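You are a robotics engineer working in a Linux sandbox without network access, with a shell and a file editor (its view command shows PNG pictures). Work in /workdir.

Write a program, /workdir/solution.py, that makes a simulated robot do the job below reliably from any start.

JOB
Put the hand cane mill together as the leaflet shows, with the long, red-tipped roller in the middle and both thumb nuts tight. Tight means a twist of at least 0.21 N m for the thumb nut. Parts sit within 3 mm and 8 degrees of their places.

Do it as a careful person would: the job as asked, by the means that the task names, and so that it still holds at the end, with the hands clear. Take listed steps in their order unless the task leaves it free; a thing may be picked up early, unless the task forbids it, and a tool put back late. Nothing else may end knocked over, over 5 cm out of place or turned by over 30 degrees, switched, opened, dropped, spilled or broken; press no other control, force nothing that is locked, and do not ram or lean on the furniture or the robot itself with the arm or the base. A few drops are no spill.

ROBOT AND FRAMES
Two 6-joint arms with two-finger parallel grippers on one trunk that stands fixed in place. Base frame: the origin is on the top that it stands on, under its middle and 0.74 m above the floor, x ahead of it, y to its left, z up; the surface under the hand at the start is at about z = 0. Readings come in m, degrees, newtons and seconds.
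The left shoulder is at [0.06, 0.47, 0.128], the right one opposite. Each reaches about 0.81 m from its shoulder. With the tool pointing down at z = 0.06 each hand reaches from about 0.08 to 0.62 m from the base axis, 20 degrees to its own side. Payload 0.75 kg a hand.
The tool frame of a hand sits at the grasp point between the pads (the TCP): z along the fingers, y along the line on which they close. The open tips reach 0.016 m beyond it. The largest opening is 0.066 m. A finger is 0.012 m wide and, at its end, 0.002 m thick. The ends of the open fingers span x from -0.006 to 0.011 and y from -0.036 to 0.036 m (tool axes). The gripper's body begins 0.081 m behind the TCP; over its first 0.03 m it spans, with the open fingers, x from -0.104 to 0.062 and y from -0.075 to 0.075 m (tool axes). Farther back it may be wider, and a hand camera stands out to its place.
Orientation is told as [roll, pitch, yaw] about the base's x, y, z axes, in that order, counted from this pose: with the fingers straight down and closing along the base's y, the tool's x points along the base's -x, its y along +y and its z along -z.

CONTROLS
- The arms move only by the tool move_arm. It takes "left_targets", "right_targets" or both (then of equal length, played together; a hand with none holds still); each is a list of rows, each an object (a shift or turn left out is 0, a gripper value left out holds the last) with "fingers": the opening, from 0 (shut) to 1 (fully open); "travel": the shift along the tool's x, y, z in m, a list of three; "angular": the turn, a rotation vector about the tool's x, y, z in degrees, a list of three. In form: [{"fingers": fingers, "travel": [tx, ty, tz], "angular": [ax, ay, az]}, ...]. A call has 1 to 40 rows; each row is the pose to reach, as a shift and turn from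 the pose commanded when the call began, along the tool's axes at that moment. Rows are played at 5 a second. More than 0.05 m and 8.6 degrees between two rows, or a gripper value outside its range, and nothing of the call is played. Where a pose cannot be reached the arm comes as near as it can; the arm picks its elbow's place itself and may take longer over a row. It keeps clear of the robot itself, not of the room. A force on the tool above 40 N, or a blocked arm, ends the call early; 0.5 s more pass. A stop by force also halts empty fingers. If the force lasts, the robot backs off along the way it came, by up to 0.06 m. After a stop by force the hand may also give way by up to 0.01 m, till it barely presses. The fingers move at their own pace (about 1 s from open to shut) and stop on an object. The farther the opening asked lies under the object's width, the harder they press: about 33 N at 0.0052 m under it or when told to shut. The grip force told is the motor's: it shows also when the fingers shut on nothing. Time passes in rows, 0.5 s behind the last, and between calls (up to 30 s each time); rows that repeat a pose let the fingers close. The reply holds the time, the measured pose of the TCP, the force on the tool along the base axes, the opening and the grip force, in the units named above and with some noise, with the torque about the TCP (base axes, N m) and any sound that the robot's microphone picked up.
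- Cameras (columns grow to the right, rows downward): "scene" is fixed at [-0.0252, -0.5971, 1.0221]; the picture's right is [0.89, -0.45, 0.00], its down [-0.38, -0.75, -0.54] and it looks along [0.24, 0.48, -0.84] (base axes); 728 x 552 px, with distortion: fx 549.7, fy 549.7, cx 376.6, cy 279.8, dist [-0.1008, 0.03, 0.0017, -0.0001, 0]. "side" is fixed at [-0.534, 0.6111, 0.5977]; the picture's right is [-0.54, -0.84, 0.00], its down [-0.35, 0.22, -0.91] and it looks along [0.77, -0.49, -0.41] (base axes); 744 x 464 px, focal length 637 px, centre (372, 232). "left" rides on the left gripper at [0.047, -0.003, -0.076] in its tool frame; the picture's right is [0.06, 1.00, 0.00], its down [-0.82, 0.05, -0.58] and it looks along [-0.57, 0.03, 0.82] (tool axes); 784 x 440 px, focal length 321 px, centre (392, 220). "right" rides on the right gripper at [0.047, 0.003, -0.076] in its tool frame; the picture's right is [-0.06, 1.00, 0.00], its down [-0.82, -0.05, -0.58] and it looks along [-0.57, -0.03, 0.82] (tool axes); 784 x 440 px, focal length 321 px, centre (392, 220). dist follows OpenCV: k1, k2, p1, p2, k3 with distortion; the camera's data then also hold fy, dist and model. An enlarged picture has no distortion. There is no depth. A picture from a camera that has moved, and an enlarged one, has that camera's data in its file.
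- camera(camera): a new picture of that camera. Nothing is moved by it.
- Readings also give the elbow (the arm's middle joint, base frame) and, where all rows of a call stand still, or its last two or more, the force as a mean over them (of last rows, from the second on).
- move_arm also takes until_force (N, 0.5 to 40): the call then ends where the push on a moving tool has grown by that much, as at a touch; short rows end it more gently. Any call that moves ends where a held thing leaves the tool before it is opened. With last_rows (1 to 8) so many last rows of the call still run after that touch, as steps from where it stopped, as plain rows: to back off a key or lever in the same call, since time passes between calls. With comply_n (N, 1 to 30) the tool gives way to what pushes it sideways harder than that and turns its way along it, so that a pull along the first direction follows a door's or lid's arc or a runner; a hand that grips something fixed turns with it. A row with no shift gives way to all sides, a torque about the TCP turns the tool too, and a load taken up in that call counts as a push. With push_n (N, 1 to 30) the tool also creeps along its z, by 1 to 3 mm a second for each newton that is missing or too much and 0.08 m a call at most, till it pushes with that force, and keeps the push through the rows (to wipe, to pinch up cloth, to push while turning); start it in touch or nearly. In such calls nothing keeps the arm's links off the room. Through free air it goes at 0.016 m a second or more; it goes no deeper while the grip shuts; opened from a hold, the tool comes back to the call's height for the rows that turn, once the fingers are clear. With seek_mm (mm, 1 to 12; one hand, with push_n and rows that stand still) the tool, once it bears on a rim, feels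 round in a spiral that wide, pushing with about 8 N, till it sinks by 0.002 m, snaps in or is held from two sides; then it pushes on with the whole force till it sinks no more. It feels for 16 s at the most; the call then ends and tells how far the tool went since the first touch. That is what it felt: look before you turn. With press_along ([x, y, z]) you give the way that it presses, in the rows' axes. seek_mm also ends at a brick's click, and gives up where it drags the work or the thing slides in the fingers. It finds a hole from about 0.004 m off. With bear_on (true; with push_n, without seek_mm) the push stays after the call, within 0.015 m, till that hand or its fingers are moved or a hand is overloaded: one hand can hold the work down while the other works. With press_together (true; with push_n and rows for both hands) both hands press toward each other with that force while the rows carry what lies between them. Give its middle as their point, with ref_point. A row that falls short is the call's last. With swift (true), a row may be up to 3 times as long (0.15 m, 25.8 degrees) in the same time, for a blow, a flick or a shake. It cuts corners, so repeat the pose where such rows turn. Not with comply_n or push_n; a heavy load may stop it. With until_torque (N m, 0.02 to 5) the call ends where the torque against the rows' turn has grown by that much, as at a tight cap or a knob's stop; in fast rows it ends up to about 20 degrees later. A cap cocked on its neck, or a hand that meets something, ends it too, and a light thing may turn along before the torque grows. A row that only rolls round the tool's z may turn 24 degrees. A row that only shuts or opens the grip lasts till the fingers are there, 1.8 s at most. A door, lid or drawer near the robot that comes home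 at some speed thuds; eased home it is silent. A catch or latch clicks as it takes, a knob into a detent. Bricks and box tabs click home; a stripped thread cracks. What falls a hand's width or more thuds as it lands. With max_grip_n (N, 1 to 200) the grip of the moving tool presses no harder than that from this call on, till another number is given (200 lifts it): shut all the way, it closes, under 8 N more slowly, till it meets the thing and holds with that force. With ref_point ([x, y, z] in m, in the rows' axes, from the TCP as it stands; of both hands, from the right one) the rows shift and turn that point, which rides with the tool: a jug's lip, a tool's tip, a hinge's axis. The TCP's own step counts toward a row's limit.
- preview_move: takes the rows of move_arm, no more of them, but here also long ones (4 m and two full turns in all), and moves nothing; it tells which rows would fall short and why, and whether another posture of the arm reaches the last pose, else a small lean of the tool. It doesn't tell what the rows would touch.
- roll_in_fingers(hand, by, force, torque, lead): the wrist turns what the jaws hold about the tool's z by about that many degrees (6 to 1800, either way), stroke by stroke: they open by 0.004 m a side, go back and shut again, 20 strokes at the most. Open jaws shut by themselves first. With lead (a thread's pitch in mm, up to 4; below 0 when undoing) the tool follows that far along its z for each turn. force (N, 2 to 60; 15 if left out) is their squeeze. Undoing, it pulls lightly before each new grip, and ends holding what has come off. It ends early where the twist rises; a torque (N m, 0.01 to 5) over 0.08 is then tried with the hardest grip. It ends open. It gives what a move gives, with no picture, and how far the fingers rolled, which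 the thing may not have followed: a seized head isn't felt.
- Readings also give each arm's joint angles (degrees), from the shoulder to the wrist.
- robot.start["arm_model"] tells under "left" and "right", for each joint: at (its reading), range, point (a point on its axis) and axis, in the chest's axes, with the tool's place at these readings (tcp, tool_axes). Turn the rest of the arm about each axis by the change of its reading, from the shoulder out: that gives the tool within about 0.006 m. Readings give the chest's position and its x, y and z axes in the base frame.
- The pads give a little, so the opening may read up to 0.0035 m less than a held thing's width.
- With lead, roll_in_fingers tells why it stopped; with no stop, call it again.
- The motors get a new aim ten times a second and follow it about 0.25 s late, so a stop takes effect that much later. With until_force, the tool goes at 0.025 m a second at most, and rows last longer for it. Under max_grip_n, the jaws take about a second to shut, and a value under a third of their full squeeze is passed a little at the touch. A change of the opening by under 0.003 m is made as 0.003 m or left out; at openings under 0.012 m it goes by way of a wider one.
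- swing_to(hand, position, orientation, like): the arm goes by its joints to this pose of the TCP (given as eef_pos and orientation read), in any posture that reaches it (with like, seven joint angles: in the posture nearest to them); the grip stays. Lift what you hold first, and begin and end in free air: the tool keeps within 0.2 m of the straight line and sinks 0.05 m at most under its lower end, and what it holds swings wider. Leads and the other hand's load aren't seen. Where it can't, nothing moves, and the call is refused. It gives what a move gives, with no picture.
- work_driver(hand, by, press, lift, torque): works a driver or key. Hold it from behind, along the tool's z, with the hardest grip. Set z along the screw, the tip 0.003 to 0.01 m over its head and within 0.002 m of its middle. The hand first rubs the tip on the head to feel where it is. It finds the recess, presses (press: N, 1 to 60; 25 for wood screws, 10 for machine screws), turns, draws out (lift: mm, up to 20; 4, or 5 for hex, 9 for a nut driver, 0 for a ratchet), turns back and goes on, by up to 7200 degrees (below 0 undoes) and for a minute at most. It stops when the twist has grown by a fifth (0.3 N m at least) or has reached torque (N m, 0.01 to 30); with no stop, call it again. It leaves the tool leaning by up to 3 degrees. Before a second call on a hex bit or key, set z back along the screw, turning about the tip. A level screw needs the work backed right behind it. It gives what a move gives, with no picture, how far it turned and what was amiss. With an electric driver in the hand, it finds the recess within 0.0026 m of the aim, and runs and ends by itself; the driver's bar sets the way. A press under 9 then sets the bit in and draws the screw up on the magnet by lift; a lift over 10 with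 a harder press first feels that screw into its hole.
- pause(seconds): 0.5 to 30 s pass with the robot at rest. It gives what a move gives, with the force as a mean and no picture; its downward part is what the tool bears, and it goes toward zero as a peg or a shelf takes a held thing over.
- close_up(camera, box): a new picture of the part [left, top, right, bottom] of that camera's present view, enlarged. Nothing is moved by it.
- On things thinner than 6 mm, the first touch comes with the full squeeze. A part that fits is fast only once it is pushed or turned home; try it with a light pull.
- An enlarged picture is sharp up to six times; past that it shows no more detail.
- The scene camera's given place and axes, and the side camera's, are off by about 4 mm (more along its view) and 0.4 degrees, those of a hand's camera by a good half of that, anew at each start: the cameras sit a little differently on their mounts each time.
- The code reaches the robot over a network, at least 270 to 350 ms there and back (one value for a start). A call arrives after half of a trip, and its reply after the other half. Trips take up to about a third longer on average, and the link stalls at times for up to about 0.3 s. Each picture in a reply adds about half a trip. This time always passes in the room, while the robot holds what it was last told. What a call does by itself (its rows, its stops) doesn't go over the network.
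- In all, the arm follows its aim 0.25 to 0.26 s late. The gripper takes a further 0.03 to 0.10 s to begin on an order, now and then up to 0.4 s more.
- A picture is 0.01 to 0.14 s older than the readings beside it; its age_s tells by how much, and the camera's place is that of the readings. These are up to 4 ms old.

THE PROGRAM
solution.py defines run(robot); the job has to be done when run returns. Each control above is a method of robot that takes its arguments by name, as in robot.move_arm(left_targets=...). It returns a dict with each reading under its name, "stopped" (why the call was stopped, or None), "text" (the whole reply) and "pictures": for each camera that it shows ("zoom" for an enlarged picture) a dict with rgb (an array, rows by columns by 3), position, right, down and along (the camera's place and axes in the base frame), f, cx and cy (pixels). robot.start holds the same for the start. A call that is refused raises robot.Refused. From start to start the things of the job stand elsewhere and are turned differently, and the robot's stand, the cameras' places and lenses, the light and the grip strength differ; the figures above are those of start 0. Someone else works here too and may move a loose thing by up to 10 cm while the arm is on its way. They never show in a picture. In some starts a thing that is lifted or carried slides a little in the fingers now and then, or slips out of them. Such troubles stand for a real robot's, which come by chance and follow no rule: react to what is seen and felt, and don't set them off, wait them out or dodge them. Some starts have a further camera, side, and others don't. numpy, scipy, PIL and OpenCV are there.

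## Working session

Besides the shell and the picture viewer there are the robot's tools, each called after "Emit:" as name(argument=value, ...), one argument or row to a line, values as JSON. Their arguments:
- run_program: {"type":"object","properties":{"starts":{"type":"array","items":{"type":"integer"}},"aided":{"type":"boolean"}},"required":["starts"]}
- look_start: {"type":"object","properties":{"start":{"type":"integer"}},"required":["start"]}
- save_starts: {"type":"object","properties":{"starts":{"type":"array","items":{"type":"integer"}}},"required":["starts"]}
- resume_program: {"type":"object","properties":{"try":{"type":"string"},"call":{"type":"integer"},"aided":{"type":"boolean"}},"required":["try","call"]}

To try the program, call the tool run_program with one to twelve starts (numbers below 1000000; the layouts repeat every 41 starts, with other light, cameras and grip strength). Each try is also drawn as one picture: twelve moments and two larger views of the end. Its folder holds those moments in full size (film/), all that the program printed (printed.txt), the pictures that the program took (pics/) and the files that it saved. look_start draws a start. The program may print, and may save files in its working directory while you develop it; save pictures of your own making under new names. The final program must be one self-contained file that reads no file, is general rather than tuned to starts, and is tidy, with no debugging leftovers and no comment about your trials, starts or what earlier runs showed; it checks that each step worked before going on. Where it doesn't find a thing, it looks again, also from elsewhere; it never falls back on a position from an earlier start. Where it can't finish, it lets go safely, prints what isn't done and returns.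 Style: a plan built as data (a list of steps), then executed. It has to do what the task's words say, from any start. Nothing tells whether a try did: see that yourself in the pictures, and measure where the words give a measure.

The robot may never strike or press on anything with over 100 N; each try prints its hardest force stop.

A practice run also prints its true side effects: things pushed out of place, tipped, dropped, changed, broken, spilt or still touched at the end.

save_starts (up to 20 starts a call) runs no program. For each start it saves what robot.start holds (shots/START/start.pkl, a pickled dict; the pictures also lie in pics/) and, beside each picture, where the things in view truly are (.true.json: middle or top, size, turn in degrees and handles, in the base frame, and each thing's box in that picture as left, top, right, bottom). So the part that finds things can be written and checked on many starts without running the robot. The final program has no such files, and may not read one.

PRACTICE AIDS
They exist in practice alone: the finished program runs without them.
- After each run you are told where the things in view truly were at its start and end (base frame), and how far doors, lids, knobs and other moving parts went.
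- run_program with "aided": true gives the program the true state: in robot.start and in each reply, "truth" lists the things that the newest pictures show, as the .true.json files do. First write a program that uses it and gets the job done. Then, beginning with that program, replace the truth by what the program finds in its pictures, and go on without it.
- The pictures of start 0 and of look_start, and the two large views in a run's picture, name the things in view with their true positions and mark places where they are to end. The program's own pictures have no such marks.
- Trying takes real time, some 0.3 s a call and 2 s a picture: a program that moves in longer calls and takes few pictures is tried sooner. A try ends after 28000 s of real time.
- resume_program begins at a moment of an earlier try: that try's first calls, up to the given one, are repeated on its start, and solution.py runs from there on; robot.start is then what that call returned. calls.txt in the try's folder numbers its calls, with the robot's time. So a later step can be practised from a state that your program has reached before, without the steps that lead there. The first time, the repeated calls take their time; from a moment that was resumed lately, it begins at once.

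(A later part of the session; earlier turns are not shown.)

```bash
cd /workdir && head -c 29000 src/9_job.py
```

```text
# ---------------------------------------------------------------- the job

@dataclass(frozen=True)
class Place:
    """Where a part goes in the mill."""
    name: str
    kind: Kind
    y: float                # along the mill
    seat: float             # height of the part's underside when it is home
    entry: float            # and when it first has to be lined up
    way: tuple = ((0, 0, 24), (0, 0, 4))    # how it comes there, as offsets from the entry
    on_shaft: bool = False
    slack: float = 4        # it may be let go so far above its seat, where the fingertips land


@dataclass
class Hold:
    """How a part was taken up."""
    arm: Arm
    grip: Grip
    origin: Site            # where it lay, if that was on the bare table
    itinerary: Itinerary
    tries: int = 0          # at fitting it in this grip
    seen: bool = True       # whether the last look showed it in the hand

    @property
    def present_grip(self):
        return replace(self.grip, pose=inverse(self.arm.load.in_hand), cost=0)

    @property
    def fit_for_use(self):
        slide = distance(*(apply(grip.pose, (0, 0, 11))[0] for grip in (self.grip, self.present_grip)))
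        return self.seen and self.tries < 2 and slide < self.arm.load.kind.play


ATTEMPTS = 7
EMPTY = 5                   # fingers that shut to less than this hold nothing
HOPS = np.r_[[(0, 0)], circle(1.2, 4), [(0, 0)], circle(2.2, 6, phase=45), circle(3.2, 8)]
NUT_THREAD = 7.5            # how far a nut has to be screwed down from where it comes to rest
STROKE = 155                # the wrist rolls so far either way
TIGHT_ENOUGH, TWIST_WANTED = 0.26, 0.33     # N m


class Job(Workplace):
    def __init__(self, robot, plan):
        parts = [step.place.kind for step in plan if step.action is Job.fit]
        super().__init__(robot, Counter([BASE, *FURNISHINGS, *parts]))
        self.robot = robot
        self.fitted = {}        # the part in each place that is filled
        self.hold = None
        self.failures = 0       # in the present step

    def attempt(self, step):
        """Carries a step out, trying again after trouble; tells whether it worked."""
        for self.failures in range(ATTEMPTS):
            try:
                if self.failures:
                    self.recover()
                step.action(self, *filter(None, [step.place]))
                return True
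            except (Trouble, self.robot.Refused) as trouble:
                print(f'Trying to {step.title}: {trouble}')
        return False

    def recover(self):
        """Finds out what the hands still hold, and frees those that hold nothing."""
        reply = self.robot.pause(seconds=1)
        for arm in self.arms:
            arm.note(reply)
            if arm.load and arm.gap < EMPTY:
                self.forget(self.release(arm))
            if arm.shut and not arm.load:
                arm.set_gap(arm.gap + 14)
        if self.hold and not self.hold.itinerary.goal:
            self.put_down(self.bring(None)[1])

    def give_up(self):
        """Puts down what is held and takes the hands away."""
        with contextlib.suppress(Trouble, self.robot.Refused):
            self.recover()
            if self.hold:
                self.put_down(self.bring(self.hold.origin)[1])
        with contextlib.suppress(Trouble, self.robot.Refused):
            self.clear_hands()

    # ------------------------------------------------------------ where parts go

    def seat(self, place, above=0):
        return self.base.pose @ shift(0, place.y, place.seat + above)

    def shaft(self, place):
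        return next(part for other, part in self.fitted.items() if other.kind in LOOK_ALIKES and other.y == place.y)

    def goal(self, place):
        turns = np.arange(place.kind.turns) * 360 / place.kind.turns
        if place.kind in (GEAR, CRANK):
            turns = heading(inverse(self.base.pose) @ self.shaft(place).pose) + 60 * np.arange(6)
        if place.kind is CRANK:
            turns = turns[np.argsort(np.sin(np.radians(turns)))[:1]]
        if place.kind is PLATE:
            turns += 90
        way = [self.base.pose[:3, :3] @ offset + (0, 0, place.entry - place.seat) for offset in place.way]
        return Site(self.seat(place) @ spin(Z, turns), (*way, (0, 0, place.slack - 3)), 47)

    def measure_shaft(self, place):
        """Finds how the roller that a part goes onto leans and is turned."""
        roller, top = self.shaft(place), self.seat(place, place.entry - place.seat - 8)[:3, 3]
        for slant in (18, 28, 10):
            picture = self.look(self.face(top, (125, 160, 200), slant=slant, anew=slant != 18), but=roller)
            self.world.doubt(roller, spread((0.2, 0.2, 0.3), (1, 1, 5)))
            if self.world.observe(picture, roller, roller.kind.yaws).sound:
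                return
        raise Trouble('cannot make out the shaft')

    # ------------------------------------------------------------ taking up and putting down

    def choose(self, parts, goal):
        """The part, arm and grip with which a goal is most easily reached; after failures, less surely so."""
        kind = parts[0].kind
        itinerary = Itinerary(kind, goal, self.arms, self.relief(), all(part.upright for part in parts))
        costs, poses = zip(*(itinerary.costs(table_site(kind, part.pose)) for part in parts))
        totals = itinerary.totals(np.array(costs) + RANDOM.uniform(0, 0.4 * self.failures, np.shape(costs)))
        if totals.min() == np.inf:
            raise Trouble(f'cannot get at a {kind.name}')
        part, arm, grip = np.unravel_index(totals.argmin(), totals.shape)
        return parts[part], self.arms[arm], kind.grips[grip], poses[part][arm, grip], itinerary

    def spot(self, arm, part):
        """Looks whether a part just before the hand is where it is believed to be."""
        picture = self.look(arm, but=part)
        self.world.doubt(part, ON_TABLE)
        seen = self.world.observe(picture, part, part.kind.yaws, credit=0.25 * part.kind.seen).sound
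        if not seen:
            self.forget(part)
        return seen

    def pick(self, parts, goal):
        """Takes up one of these parts, after a last look at it."""
        for _ in range(3):
            part, arm, grip, planned, itinerary = self.choose(parts, goal)
            self.go(arm, arm.joints_for(planned @ grip.pose @ shift(z=-BACK_OFF)))
            arm.set_gap(opening(grip))
            if not self.spot(arm, part):
                raise Trouble(f'the {part.kind.name} is not where it was')
            origin = table_site(part.kind, part.pose)
            if alike(pose := nearest(origin.poses, planned), planned, 7, 10):
                break
        else:
            raise Trouble(f'cannot line the hand up with the {part.kind.name}')
        tool = pose @ grip.pose
        for short, pace in ((22, 8), (5, 5), (0, 3)):
            arm.glide(tool @ shift(z=-short), pace)
        centred = tool @ shift(y=-grip.aside)
        in_hand = shift(y=-(inverse(arm.pose) @ centred)[Y, 3]) @ inverse(arm.pose) @ part.pose
        arm.set_gap(0)
        if abs(arm.gap - grip.width) > 5:
            arm.set_gap(opening(grip))
            arm.back_off()
            raise Trouble(f'missed the {part.kind.name}')
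        on_table = apply(pose, part.kind.shape.corners)[:, Z].min() < 3
        self.hold = Hold(arm, replace(grip, pose=inverse(part.pose) @ centred), origin if on_table else None, itinerary)
        arm.load, part.in_hand, part.clarity = part, in_hand, 0
        self.check_load()
        arm.glide(shift(*origin.way[0]) @ tool, 5)
        self.check_load()

    def check_load(self):
        arm = self.hold.arm
        if arm.gap < EMPTY:
            raise Trouble(f'the {arm.load.kind.name} slipped out')
        self.hold.seen = self.world.measure_load(arm.picture(self.arms))

    def bring(self, wanted):
        """Carries the held part to the start of a site's way, or a relay's; gives the site and the pose to end in."""
        arm, part = self.hold.arm, self.hold.arm.load
        for _ in range(4):
            before = part.in_hand
            site, pose = self.hold.itinerary.next_stop(arm, self.hold.present_grip, wanted)
            self.go(arm, arm.joints_for(shift(*site.way[0]) @ pose @ inverse(before)))
            self.check_load()
            if alike(inverse(before), inverse(part.in_hand), 5, 5):
                return site, pose
        raise Trouble(f'the {part.kind.name} keeps shifting in the fingers')

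    def carry(self, pose, pace=5, learn=True):
        """Moves the held part straight to a pose; gives how far from it it ends."""
        arm = self.hold.arm
        arm.glide(pose @ inverse(arm.load.in_hand), pace, learn)
        if arm.gap < EMPTY:
            raise Trouble(f'the {arm.load.kind.name} slipped out')
        return (arm.pose @ arm.load.in_hand)[:3, 3] - pose[:3, 3]

    def line_up(self, pose):
        """Brings the underside of the held part to a pose as nearly as the joints allow."""
        arm = self.hold.arm
        for _ in range(5):
            askew, tool = arm.pose @ arm.load.in_hand, pose @ inverse(arm.load.in_hand)
            swing = (askew[:3, 3] - arm.pose[:3, 3]) - (pose[:3, 3] - tool[:3, 3])
            swing *= np.linalg.norm(swing) < 1.5
            miss = self.carry(shift(*-swing) @ pose, 3) - swing
            if np.linalg.norm(miss[:2]) < 0.55 and abs(miss[Z]) < 1.5:
                break

    def release(self, arm):
        part = arm.load
        part.pose = arm.pose @ part.in_hand
        arm.load = part.in_hand = self.hold = None
        return part

    def let_go(self):
        arm, gap = self.hold.arm, opening(self.hold.grip)
        part = self.release(arm)
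        arm.set_gap(gap)
        arm.back_off()
        return arm, part

    def put_down(self, pose):
        self.carry(shift(z=12) @ pose)
        self.line_up(shift(z=4) @ pose)
        self.carry(shift(z=-2) @ pose, 1.5, learn=False)
        arm, part = self.let_go()
        part.pose = pose
        self.spot(arm, part)

    def set_aside(self, part):
        self.pick([part], None)
        self.put_down(self.bring(None)[1])

    def free(self, part, *obstacles):
        """Whether a hand can get at a part."""
        site, relief = table_site(part.kind, part.pose), self.relief(*obstacles)
        return any(np.isfinite(grip_costs(arm, site, part.kind.grips, part.kind, relief)[0]).any() for arm in self.arms)

    def make_room(self):
        """Moves the parts that could not be got at once the mill stands beside them."""
        for kind in (PLATE, NUT, BUSH, GEAR, CRANK):
            for part in self.loose(kind):
                if not self.free(part, (FINISHED_MILL, self.base.pose)) and self.free(part):
                    self.set_aside(part)

    def uncover(self, parts):
        """Sets their nearest neighbours aside till a hand can get at one of these parts."""
        def gap(other):
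            return min(distance(other.middle, part.middle) for part in parts)

        for _ in range(3):
            if any(map(self.free, parts)):
                return
            neighbours = sorted((other for other in self.unfitted() if other not in parts and gap(other) < 130), key=gap)
            if not (neighbour := next(filter(self.free, neighbours), None)):
                return
            self.set_aside(neighbour)

    # ------------------------------------------------------------ fitting

    def fit(self, place):
        """Gets a part to its place, handing it on by way of the table where needed, and puts it in."""
        if place.on_shaft and not self.hold:
            self.measure_shaft(place)
        for _ in range(8):
            if not self.hold:
                parts = self.loose(place.kind)
                parts = [part for part in parts if distance(part.pose[:2, 3], self.seat(place)[:2, 3]) < 30] or parts
                self.uncover(parts)
                self.pick(parts, self.goal(place))
            goal = self.goal(place)
            site, pose = self.bring(goal if self.hold.fit_for_use else self.hold.origin)
            if site is not goal:
                self.put_down(pose)
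            elif self.hold.fit_for_use:
                break
        else:
            raise Trouble(f'cannot get a {place.kind.name} to the mill')
        self.hold.tries += 1
        self.insert(place, pose)
        seat = self.seat(place) @ spin(Z, -90)
        if place.kind is CRANK:
            self.carry(shift(z=1) @ seat, learn=False)
        arm, part = self.let_go()
        if place.kind in (BUSH, GEAR):
            self.press(arm, place)
        self.confirm(arm, part, seat)
        part.fitted, self.fitted[place] = True, part

    def insert(self, place, pose):
        """Lowers the held part home, hopping about a little wherever it catches."""
        top, aside = place.entry - place.seat, np.zeros(3)
        for offset in self.goal(place).way[1:-2]:
            self.carry(shift(*offset) @ pose)
        if len(place.way) > 2:
            self.check_load()
        home = nearest(self.goal(place).poses, pose)
        if place.on_shaft:
            aside[:2] = (apply(self.shaft(place).pose, (0, 0, place.entry - ROLLER_SEAT))[0] - home[:3, 3])[:2]

        def level(height, offset):
            return shift(*offset, height) @ shift(*aside * np.clip(height / top, 0, 1)) @ home

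        def lower(height, offset, turn=0):
            aim = max(height - 11, -4)
            return aim + self.carry(level(aim, offset) @ spin(Z, turn), 2.5, learn=False)[Z]

        height = top + 4
        for offset in HOPS:
            self.line_up(level(height, offset))
            wiggles = [9, -9, 0] * (place.kind in (GEAR, CRANK))
            while True:
                reached = lower(height, offset)
                while reached > max(height - 2, place.slack) and wiggles:
                    reached = lower(height, offset, turn := wiggles.pop(0))
                    if reached <= height - 2:
                        home = home @ spin(Z, turn)
                if reached < 1.5 or reached > height - 2:
                    break
                height = reached
            self.check_load()
            held = self.hold.arm.pose @ self.hold.arm.load.in_hand
            if reached < place.slack:
                if distance(held[:3, 3], home[:3, 3]) < place.slack + 4 and lean(held) < 8:
                    return
                break
            height = held[Z, 3] - home[Z, 3] + 4
        raise Trouble(f'the {place.kind.name} will not go home')

    def press(self, arm, place):
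        """Pushes a part down its shaft with the fingertips."""
        corners, tool = place.kind.shape.corners, arm.pose
        top = self.seat(place, corners[distance(corners[:, :2], 0) < 20, Z].max())[:3, 3]
        tool[:3, 3] = top - 16 * tool[:3, Z] + (0, 0, FINGERTIP * abs(tool[Z, X]))
        if arm.reaches(shift(z=(12, -7)) @ tool).all():
            arm.glide(shift(z=12) @ tool, 4)
            arm.set_gap(19)
            arm.glide(shift(z=-7) @ tool, 2.5, learn=False)
            arm.glide(shift(z=12) @ tool, 4)
            arm.set_gap(44)
            arm.back_off()

    def confirm(self, arm, part, seat, turns=(0,)):
        """Looks whether a part sits on its seat, from other sides if the first look does not show that."""
        expected, seen = shift(*seat[:3, 3]) @ spin(Z, heading(part.pose)), None
        for slant in (None, 25, 12):
            part.pose = expected
            if slant:
                arm = self.face(part.middle, np.array((130, 180, 240)) + part.kind.shape.radius, slant=slant, anew=True)
            picture = self.look(arm, but=part)
            self.world.doubt(part, spread((0.7, 0.7, 2.5), (1.5, 1.5, 4)))
            if self.world.observe(picture, part, turns).sound:
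                seen = part.pose
                if alike(seen, seat if part.kind is CRANK else shift(*seat[:3, 3]) @ spin(Z, heading(seen)), 3.3, 5):
                    return
        if seen is not None:
            part.pose = seen
        elif not part.fitted:
            self.forget(part)
        raise Trouble(f'the {part.kind.name} does not sit as it should')

    def tighten(self, place):
        """Spins a nut down its stud with a light grip, then twists it tight with a firm one."""
        nut, seat = self.fitted[place], self.seat(place, -NUT_THREAD)
        tools = seat @ shift(z=24) @ DOWNWARD @ spin(Z, np.arange(0, 360, 15))
        postures = [(arm, arm.joints_for(tools @ shift(z=-30))) for arm in self.arms]
        arm, joints = min(postures, key=lambda pair: pair[0].strain(pair[1]).min())
        start = np.argmin(np.abs(arm.side * joints[:, 5] + STROKE))
        if not arm.reaches(tools[start]):
            raise Trouble('cannot reach the nut from above')
        self.go(arm, joints[start])
        arm.set_gap(44)
        for _ in range(2):
            arm.glide(tools[start], 4)
        for _ in range(12):
            if arm.roll_to(0, STROKE, until_torque=0.12, max_grip_n=11) is None:
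                break
            arm.roll_to(44, -STROKE)
        arm.roll_to(44, -70)
        friction, twist = arm.roll(44, 10) or 0, 0
        for _ in range(10):
            twist = max(twist, (arm.roll(0, 2.5, max_grip_n=200) or 0) - max(friction, 0))
            if twist > TWIST_WANTED:
                break
        arm.set_gap(44)
        arm.back_off()
        if twist < TIGHT_ENOUGH:
            raise Trouble(f'the nut took only {twist:.2f} N m')
        self.confirm(arm, nut, seat, nut.kind.yaws)


@dataclass(frozen=True)
class Step:
    title: str
    action: callable
    place: Place = None


SHAFTS = (('middle', 0, LONG, LONG_ROLLER), ('left', PITCH, SHORT, SHORT_ROLLER), ('right', -PITCH, SHORT, SHORT_ROLLER))
STUDS = (('left', STUD_Y), ('right', -STUD_Y))
ROLLERS = [Place(f'{side} roller', kind, y, ROLLER_SEAT, BEARING_TOP, ((-48, y / 10, 22), (0, y / 16, 8), (0, 0, 4)))
           for side, y, kind, _ in SHAFTS]
TUBES = [Place(f'{side} spacer tube', TUBE, y, TUBE_SEAT, STUD_TOP) for side, y in STUDS]
BRIDGE = Place('bridge plate', PLATE, 0, PLATE_SEAT, STUD_TOP, ((0, 0, 52), (0, 0, 36), (0, 0, 4)))
NUTS = [Place(f'{side} thumb nut', NUT, y, PLATE_TOP + NUT_THREAD, STUD_TOP) for side, y in STUDS]
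BUSHES = [Place(f'{side} bush', BUSH, y, BUSH_SEAT, ROLLER_SEAT + length, on_shaft=True, slack=7)
          for side, y, _, length in SHAFTS]
GEARS = [Place(f'{side} gear', GEAR, y, GEAR_SEAT, ROLLER_SEAT + length, on_shaft=True) for side, y, _, length in SHAFTS]
HANDLE = Place('crank', CRANK, 0, CRANK_SEAT, ROLLER_SEAT + LONG_ROLLER, on_shaft=True)

PLAN = [
    Step('find the base', Job.find_mill),
    Step('find the parts', Job.survey),
    Step('make room round the mill', Job.make_room),
    *(Step(f'fit the {place.name}', Job.fit, place) for place in (*ROLLERS, *TUBES, BRIDGE)),
    *(Step(f'{action.__name__} the {place.name}', action, place) for place in NUTS for action in (Job.fit, Job.tighten)),
    *(Step(f'fit the {place.name}', Job.fit, place) for place in (*BUSHES, *GEARS, HANDLE)),
    Step('take the hands away', Job.clear_hands),
]


def run(robot):
    job = Job(robot, PLAN)
    for index, step in enumerate(PLAN):
        if not job.attempt(step):
            job.give_up()
            print('Not done:', '; '.join(left.title for left in PLAN[index:]))
            return
    print('The mill is together.')
```

```bash
cd /workdir && cat src/2_shapes.py
```

```text
# ---------------------------------------------------------------- shapes

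EDGE_STEP = 0.75


def circle(radius, count, at=(0, 0), phase=0):
    angle = np.radians(phase + np.arange(count) * 360 / count)
    return np.c_[np.cos(angle), np.sin(angle)] * np.reshape(radius, (-1, 1)) + at


def rectangle(x0, x1, y0, y1):
    return np.array([[x0, y0], [x1, y0], [x1, y1], [x0, y1]], float)


class Shape:
    """The edges that a thing shows in pictures, and the convex solids that it fills."""

    def __init__(self):
        self.marks = np.zeros((0, 7))   # point, direction and weight of each bit of edge
        self.grain = np.zeros((0, 7))   # the same of a texture, whose edges have no exact place
        self.walls = []                 # upright cylinders, whose outline depends on the view
        self.solids = []

    def line(self, a, b, weight=1):
        self.marks = np.r_[self.marks, self.stroke(a, b, weight)]
        return self

    @staticmethod
    def stroke(a, b, weight):
        along = np.subtract(b, a)
        length = np.linalg.norm(along)
        count = max(1, round(length / EDGE_STEP))
        points = a + np.outer((np.arange(count) + 0.5) / count, along)
        return np.c_[points, np.tile([*along / length, weight], (count, 1))]

    def loop(self, corners, z, weight=1):
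        for a, b in zip(corners, np.roll(corners, -1, 0)):
            self.line([*a, z], [*b, z], weight)
        return self

    def ring(self, radius, z, at=(0, 0), weight=1):
        return self.loop(circle(radius, round(2 * np.pi * radius / EDGE_STEP), at), z, weight)

    def hull(self, points):
        self.solids.append(ConvexHull(points))
        return self

    def prism(self, corners, z0, z1):
        return self.hull([[*corner, z] for corner in corners for z in (z0, z1)])

    def drum(self, radius, z0, z1, at=(0, 0), weight=1):
        if weight:
            self.walls.append((np.array(at), radius, z0, z1, weight))
        return self.prism(circle(radius, 16, at), z0, z1)

    def edges(self, eye):
        marks = [self.marks]
        for at, radius, z0, z1, weight in self.walls:
            x, y = eye[:2] - at
            if math.hypot(x, y) > 1.15 * radius:
                for side in (1, -1):
                    angle = math.atan2(y, x) + side * math.acos(radius / math.hypot(x, y))
                    foot = at + radius * np.array([math.cos(angle), math.sin(angle)])
                    marks.append(self.stroke([*foot, z0], [*foot, z1], weight))
        return np.concatenate(marks)

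    def planes(self):
        return [np.unique(solid.equations.round(6), axis=0) for solid in self.solids]

    def corners(self):
        return np.concatenate([solid.points for solid in self.solids])

    def core(self):
        """Points well inside."""
        return np.concatenate([0.6 * solid.points + 0.4 * solid.points.mean(0) for solid in self.solids])

    def middle(self):
        return (self.corners.min(0) + self.corners.max(0)) / 2

    def radius(self):
        return distance(self.corners, self.middle).max()

    @functools.cache
    def skin(self, spacing):
        """Points all over the surface."""
        points = []
        for solid in self.solids:
            for a, b, c in solid.points[solid.simplices]:
                count = int(2 * max(distance(a, b), distance(a, c)) / spacing) + 2
                u, v = np.mgrid[0:1:count * 1j, 0:1:count * 1j].reshape(2, -1, 1)
                points.append((a + u * (b - a) + v * (c - a))[(u + v)[:, 0] < 1.001])
        points = np.concatenate(points)
        chosen = np.unique(np.round(points / spacing), axis=0, return_index=True)[1]
        return np.r_[self.corners, points[chosen]]


def pierce(planes, origins, directions):
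    """Where rays enter and leave a convex solid; they miss it if they leave first."""
    outside = planes[:, :3] @ np.reshape(origins, (-1, 3)).T + planes[:, 3:] + 0.05
    rate = planes[:, :3] @ np.reshape(directions, (-1, 3)).T + 1e-9
    crossing = -outside / rate
    return np.where(rate < 0, crossing, -np.inf).max(0), np.where(rate > 0, crossing, np.inf).min(0)


PITCH, STUD_Y, STUD_TOP = 49.5, 105, 139.3
BEARING_TOP, ROLLER_SEAT, TUBE_SEAT, PLATE_SEAT, PLATE_TOP = 36, 21, 30, 109, 121
BUSH_SEAT, GEAR_SEAT, CRANK_SEAT = 109, 127, 149
SHORT_ROLLER, LONG_ROLLER = 128.5, 149.5


def add_flange(shape, top, at=(0, 0)):
    shape.ring(15, top - 0.3, at).ring(8.55, top, at).ring(7.45, top - 1.6, at, 0.5)
    return shape.ring(15, top - 6, at, 0.5).drum(15, top - 6, top - 1.4, at)


def base_shape():
    shape = Shape()
    for y in (-PITCH, 0, PITCH):
        add_flange(shape, BEARING_TOP, (0, y)).ring(21, 30, (0, y), 0.7).drum(21, 16, 30, (0, y), 0.5)
    for side in (-1, 1):
        stud = (0, side * STUD_Y)
        shape.ring(15, 29.8, stud, 0.7).drum(15, 16, 29.8, stud, 0.5).ring(3.15, STUD_TOP, stud)
        shape.drum(4, 30, 119, stud).drum(4, 119, STUD_TOP - 1, stud, 0).ring(4.65, 10.6, (0, side * 147.2))
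        tab = [[x, side * y, 7.7] for x, y in ((-11.7, 137), (-11.7, 156.8), (11.7, 156.8), (11.7, 137))]
        for a, b in zip(tab, tab[1:]):
            shape.line(a, b, 0.3)
        shape.prism(rectangle(-11.7, 11.7, side * 134, side * 156.8), 0, 7.7)
        shape.prism(rectangle(-54.5, 54.5, side * 129.5, side * 134.5), 0, 26.4)
        shape.prism(rectangle(side * 49.5, side * 54.5, -134.5, 134.5), 0, 26.4)
    tray = rectangle(-54.5, 54.5, -134.5, 134.5)
    shape.loop(tray, 26.4, 0.3).loop(tray, 1, 0.2).loop(rectangle(-49.5, 49.5, -129.5, 129.5), 26.4, 0.2)
    return shape.prism(tray, 0, 16).prism(rectangle(-74, -48, -16, 16), 8, 27)


def roller_shape(length):
    shape = Shape().drum(7, 0, 15).ring(7, 1, weight=0.5)
    shape.drum(23.9, 16.3, 83.5).ring(23.5, 16.3).ring(23.5, 84.1)
    shape.drum(7, 84, 104.5).ring(7, 85.8, weight=0.5).ring(7, 105.3, weight=0.5)
    shape.grain = np.concatenate([shape.stroke([*at, 20], [*at, 80], 2) for at in circle(23.9, 16)])
    hexagon = circle(6.5, 6, phase=30)
    shape.loop(circle(4.83, 6, phase=30), length, 2).loop(hexagon, length - 2, 2)
    for corner in hexagon:
        shape.line([*corner, 106], [*corner, length - 2])
    if length == LONG_ROLLER:
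        shape.ring(3.36, length + 0.2, weight=3)
    return shape.prism(hexagon, 104, length - 2)


def tube_shape():
    shape = Shape().drum(10, 1.2, 77.8)
    for z, inward in ((0, 1), (79, -1)):
        shape.ring(10, z).ring(5.7, z).ring(4.45, z + inward, weight=0.5)
    return shape


def plate_shape():
    shape, outline = Shape(), rectangle(-125, 125, -25, 25)
    for z in (0, 12):
        shape.loop(outline, z, 0.6)
        for x, radius in ((-STUD_Y, 4.8), (-PITCH, 10.85), (0, 10.85), (PITCH, 10.85), (STUD_Y, 4.8)):
            shape.ring(radius, z, (x, 0), 1.5)
    return shape.prism(outline, 0, 12)


def nut_shape():
    shape, outline = Shape(), circle(15.05 - 0.9 * np.cos(np.arange(64) * np.pi / 4), 64)
    shape.loop(outline, 16.6).loop(outline, 4.8).ring(4.75, 17, weight=0.4).ring(8.8, 0, weight=0.7).drum(9, 0, 4.8, weight=0)
    return shape.drum(14.1, 4.8, 17, weight=0).prism(circle(15.9, 8, phase=22.5), 7, 15)


def bush_shape():
    shape = add_flange(Shape(), 18).drum(10, 1.4, 12)
    return shape.ring(10, 0.7, weight=0.7).ring(8.5, 0, weight=0.7).ring(10, 12, weight=0.5)


def gear_shape():
    teeth = np.stack([circle(radius, 24, phase=phase) for radius, phase in
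                      ((23, -5.2), (25.35, -1.9), (25.35, 1.9), (23, 5.2))], 1).reshape(-1, 2)
    shape, bore = Shape(), circle(6.8, 6, phase=30)
    shape.loop(teeth, 12, 0.5).loop(teeth, 0, 0.3).loop(bore, 22, 3)
    shape.ring(13.45, 22).ring(13.45, 12, weight=0.5).drum(13.45, 12, 22)
    return shape.drum(23.5, 0, 12, weight=0)


def crank_shape():
    shape, knob = Shape(), (105, 0)
    shape.ring(15, 18).ring(15, 0, weight=0.5).drum(15, 0, 18).loop(circle(6.8, 6, phase=30), 18)
    shape.ring(12.85, 15.5, knob).ring(12.85, 0.5, knob, 0.5).drum(12.85, 0.5, 15.5, knob)
    shape.drum(11.4, 26, 61, knob).drum(9, 15.5, 73, knob, 0)
    for y in (-8.5, 8.5):
        shape.line([15, y, 14.3], [92, y, 14.3]).line([15, y, 4.5], [92, y, 4.5], 0.5)
    return shape.prism(rectangle(10, 95, -8.5, 8.5), 4.5, 14.3)


def block_shape():
    outline = rectangle(-165, 165, -35, 35)
    shape = Shape().loop(outline, 21.7).loop(outline, 0, 0.3).prism(outline, 0, 21.7)
    for x in (-130, -50, 30):
        shape.ring(7.7, 21.7, (x, 0), 3)
    return shape.drum(4, 21, 40, (90, 0), 0).drum(4, 21, 40, (140, 0), 0)


def leaflet_shape():
    """A board that leans back on a prop, with a grid of drawings on it."""
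    def on_board(points):
        return apply(shift(0, -96, 1) @ spin(X, 59.1), np.insert(points, Z, 0, -1))

    board = on_board(rectangle(-210, 210, 2, 306))
    shape = Shape().hull(np.r_[board, [[x, 96, 0] for x in (-210, 210)]])
    rules = ([[(-202, y), (202, y)] for y in (10.4, 98.6, 186, 273.8)]
             + [[(x, 98.6 if abs(x) == 101 else 10.4), (x, 273.8)] for x in (-202, -101, 0, 101, 202)])
    for a, b in [*zip(board, np.roll(board, 1, 0)), *on_board(np.array(rules))]:
        shape.line(a, b)
    return shape


FINGERTIP = 6.5     # half its width


def finger_shape():
    """In the tool's axes, with its pad at y = 0."""
    outline = ((FINGERTIP, 0, 16), (FINGERTIP, 2.5, 16), (29, 0, -45), (29, 24, -48), (24, 0, -81), (24, 29, -70))
    return Shape().hull([[side * x, y, z] for side in (1, -1) for x, y, z in outline])


def palm_shape():
    shape = Shape().prism(rectangle(-28, 28, -76, 76), -104, -78)
    shape.prism(rectangle(33, 63, -12, 12), -100, -68)
    return shape.prism(rectangle(-105, -25, -24, 24), -160, -96).drum(38, -230, -104, weight=0)


def stand_shape():
    """The robot's trunk and the feet of its arms, in the base frame."""
    shape = Shape().hull([[*corner, z] for z, x in ((0, 0), (130, 0), (700, -150))
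                          for corner in circle(50, 12, (x, 0))])
    for y in (-470, 470):
        shape.drum(112, 0, 14, (60, y), 0).drum(78, 0, 170, (60, y), 0)
        shape.prism(rectangle(-160, 0, y - 75, y + 75), 0, 65)
    return shape


FINGER, PALM, STAND = finger_shape(), palm_shape(), stand_shape()
LIMB = Shape().prism(rectangle(-35, 330, -55, 55), -40, 40)
FINISHED_MILL = Shape().prism(rectangle(-32, 32, -132, 132), 0, 155).drum(12, 0, 175, weight=0)
WALL = Shape().prism(rectangle(0, 120, -1300, 1300), 0, 1500)


def finger_poses(gap):
    return [turn @ shift(y=gap / 2) for turn in (IDENTITY, spin(Z, 180))]


@functools.cache
def hand_skin(gap, spacing):
    fingers = [apply(pose, FINGER.skin(spacing * 0.7)) for pose in finger_poses(gap)]
    return np.concatenate(fingers + [PALM.skin(spacing * 1.5)])


# ---------------------------------------------------------------- kinds of things

@dataclass(frozen=True, eq=False)
class Grip:
    pose: np.ndarray        # of the tool, in the part's frame
    width: float
    cost: float = 0
    aside: float = 0        # the hand stands so far off the part's middle, and draws it over as it shuts
    max_lean: float = 180   # a part that leans more would swing round in the fingers


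def grips(point, width, depth, angles, turns=(0,), cost=0, aside=0, max_lean=180):
    """Pinches of a point, `depth` short of the fingertips, from several angles off the z axis."""
    def pose(turn, angle):
        sine, cosine = abs(math.sin(math.radians(angle))), math.cos(math.radians(angle))
        corner = max(0, FINGERTIP * sine + depth * (cosine - 1)) * (abs(angle) < 55)
        return shift(*point) @ shift(z=corner) @ spin(Z, turn) @ spin(Y, angle) @ DOWNWARD @ shift(0, aside, depth - 16)

    return [Grip(pose(turn, angle), width, cost, aside, max_lean)
            for turn in turns for angle in sorted({*angles, *(-a for a in angles)})]


@dataclass(frozen=True, eq=False)
class Kind:
    name: str
    shape: Shape
    rests: tuple = (IDENTITY,)  # the ways in which it can lie on the table, upright first
    grips: tuple = ()
    turns: int = 1              # it fits in so many evenly spaced turns about its z axis
    period: float = 360         # the range of turns in which it has to be looked for
    easy_tilt: float = 20       # a tilt of the tool that is as bad as one more handing on
    seen: float = 0.42          # support from which a match is believed
    hue: float = None           # in degrees, if it has a strong colour
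    play: float = np.inf        # how far it may slide in the fingers and still be fitted

    @property
    def yaws(self):
        """The turns to try in a close look, where a distant one cannot tell them apart."""
        return np.arange(0, self.period, 12) if 0 < self.period <= 60 else (0,)


def resting(shape, *angles):
    """Poses of a shape on the table, leaning by these angles, its middle over the origin."""
    poses = []
    for angle in angles:
        pose = spin(Y, angle) @ shift(*-shape.middle)
        poses.append(shift(z=-apply(pose, shape.corners)[:, Z].min()) @ pose)
    return tuple(poses)


FROM_ABOVE, FROM_ASIDE = (0, 7, 14, 21, 29, 37, 45, 51), (45, 60, 75, 90, 105, 120, 135)
RED, AMBER, GREEN = 4, 36, 131


def roller_kind(name, length):
    holds = (grips((0, 0, 98), 14, 8, FROM_ABOVE, max_lean=30) + grips((0, 0, 53), 48, 12, (39, 51, *FROM_ASIDE), cost=0.3)
             + grips((0, 0, 33), 48, 12, (75, 105), cost=3) + grips((0, 0, 71), 48, 12, (45, 75, 105), cost=3))
    return part_kind(name, roller_shape(length), (90,), holds, turns=24, period=60, easy_tilt=30, seen=0.3)


def part_kind(name, shape, leans, holds, **details):
    return Kind(name, shape, (IDENTITY, *resting(shape, *leans)), holds, **details)


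BASE = Kind('base', base_shape(), period=180, hue=GREEN)
BLOCK = Kind('draining block', block_shape(), hue=AMBER)
LEAFLET = Kind('leaflet', leaflet_shape(), (spin(Z, -90),), period=100, seen=0.47)
SHORT, LONG = roller_kind('short roller', SHORT_ROLLER), roller_kind('long roller', LONG_ROLLER)
TUBE = part_kind('spacer tube', tube_shape(), (90,),
                 grips((0, 0, 64), 20, 8, FROM_ABOVE) + grips((0, 0, 42), 20, 6, FROM_ASIDE, cost=0.3),
                 turns=24, period=0, easy_tilt=30, seen=0.38)
PLATE = part_kind('bridge plate', plate_shape(), (),
                  [grip for aside in (0, 5, -5)
                   for grip in grips((0, 0, 7.5), 50, 5, FROM_ABOVE, cost=abs(aside) / 5, aside=aside)],
                  turns=2, period=180, easy_tilt=25, hue=GREEN, play=8)
NUT = part_kind('thumb nut', nut_shape(), (90, 180), grips((0, 0, 11.5), 30, 5.5, FROM_ABOVE + FROM_ASIDE),
                turns=8, period=45, seen=0.35)
BUSH = part_kind('bronze bush', bush_shape(), (69, 180),
                 grips((0, 0, 15), 30, 3.5, FROM_ABOVE + FROM_ASIDE) + grips((0, 0, 4), 20, 3, (135,)),
                 turns=24, period=0, hue=AMBER)
GEAR = part_kind('gear', gear_shape(), (90, 180),
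                 grips((0, 0, 18), 27, 3.5, FROM_ABOVE, (0, 15, 30, 45))
                 + grips((0, 0, 6), 50, 1, FROM_ASIDE, (0, 30), cost=0.3), turns=6, period=60)
CRANK = part_kind('crank', crank_shape(), (),
                  grips((38, 0, 9), 17, 5.5, FROM_ABOVE, (0, 180)) + grips((55, 0, 9), 17, 5.5, FROM_ABOVE, (0, 180), 0.4)
                  + grips((0, 0, 11), 30, 6, (0, 14, 29), (-35, 0, 35, 145, 180, 215), 1.5), easy_tilt=30, hue=RED)
```

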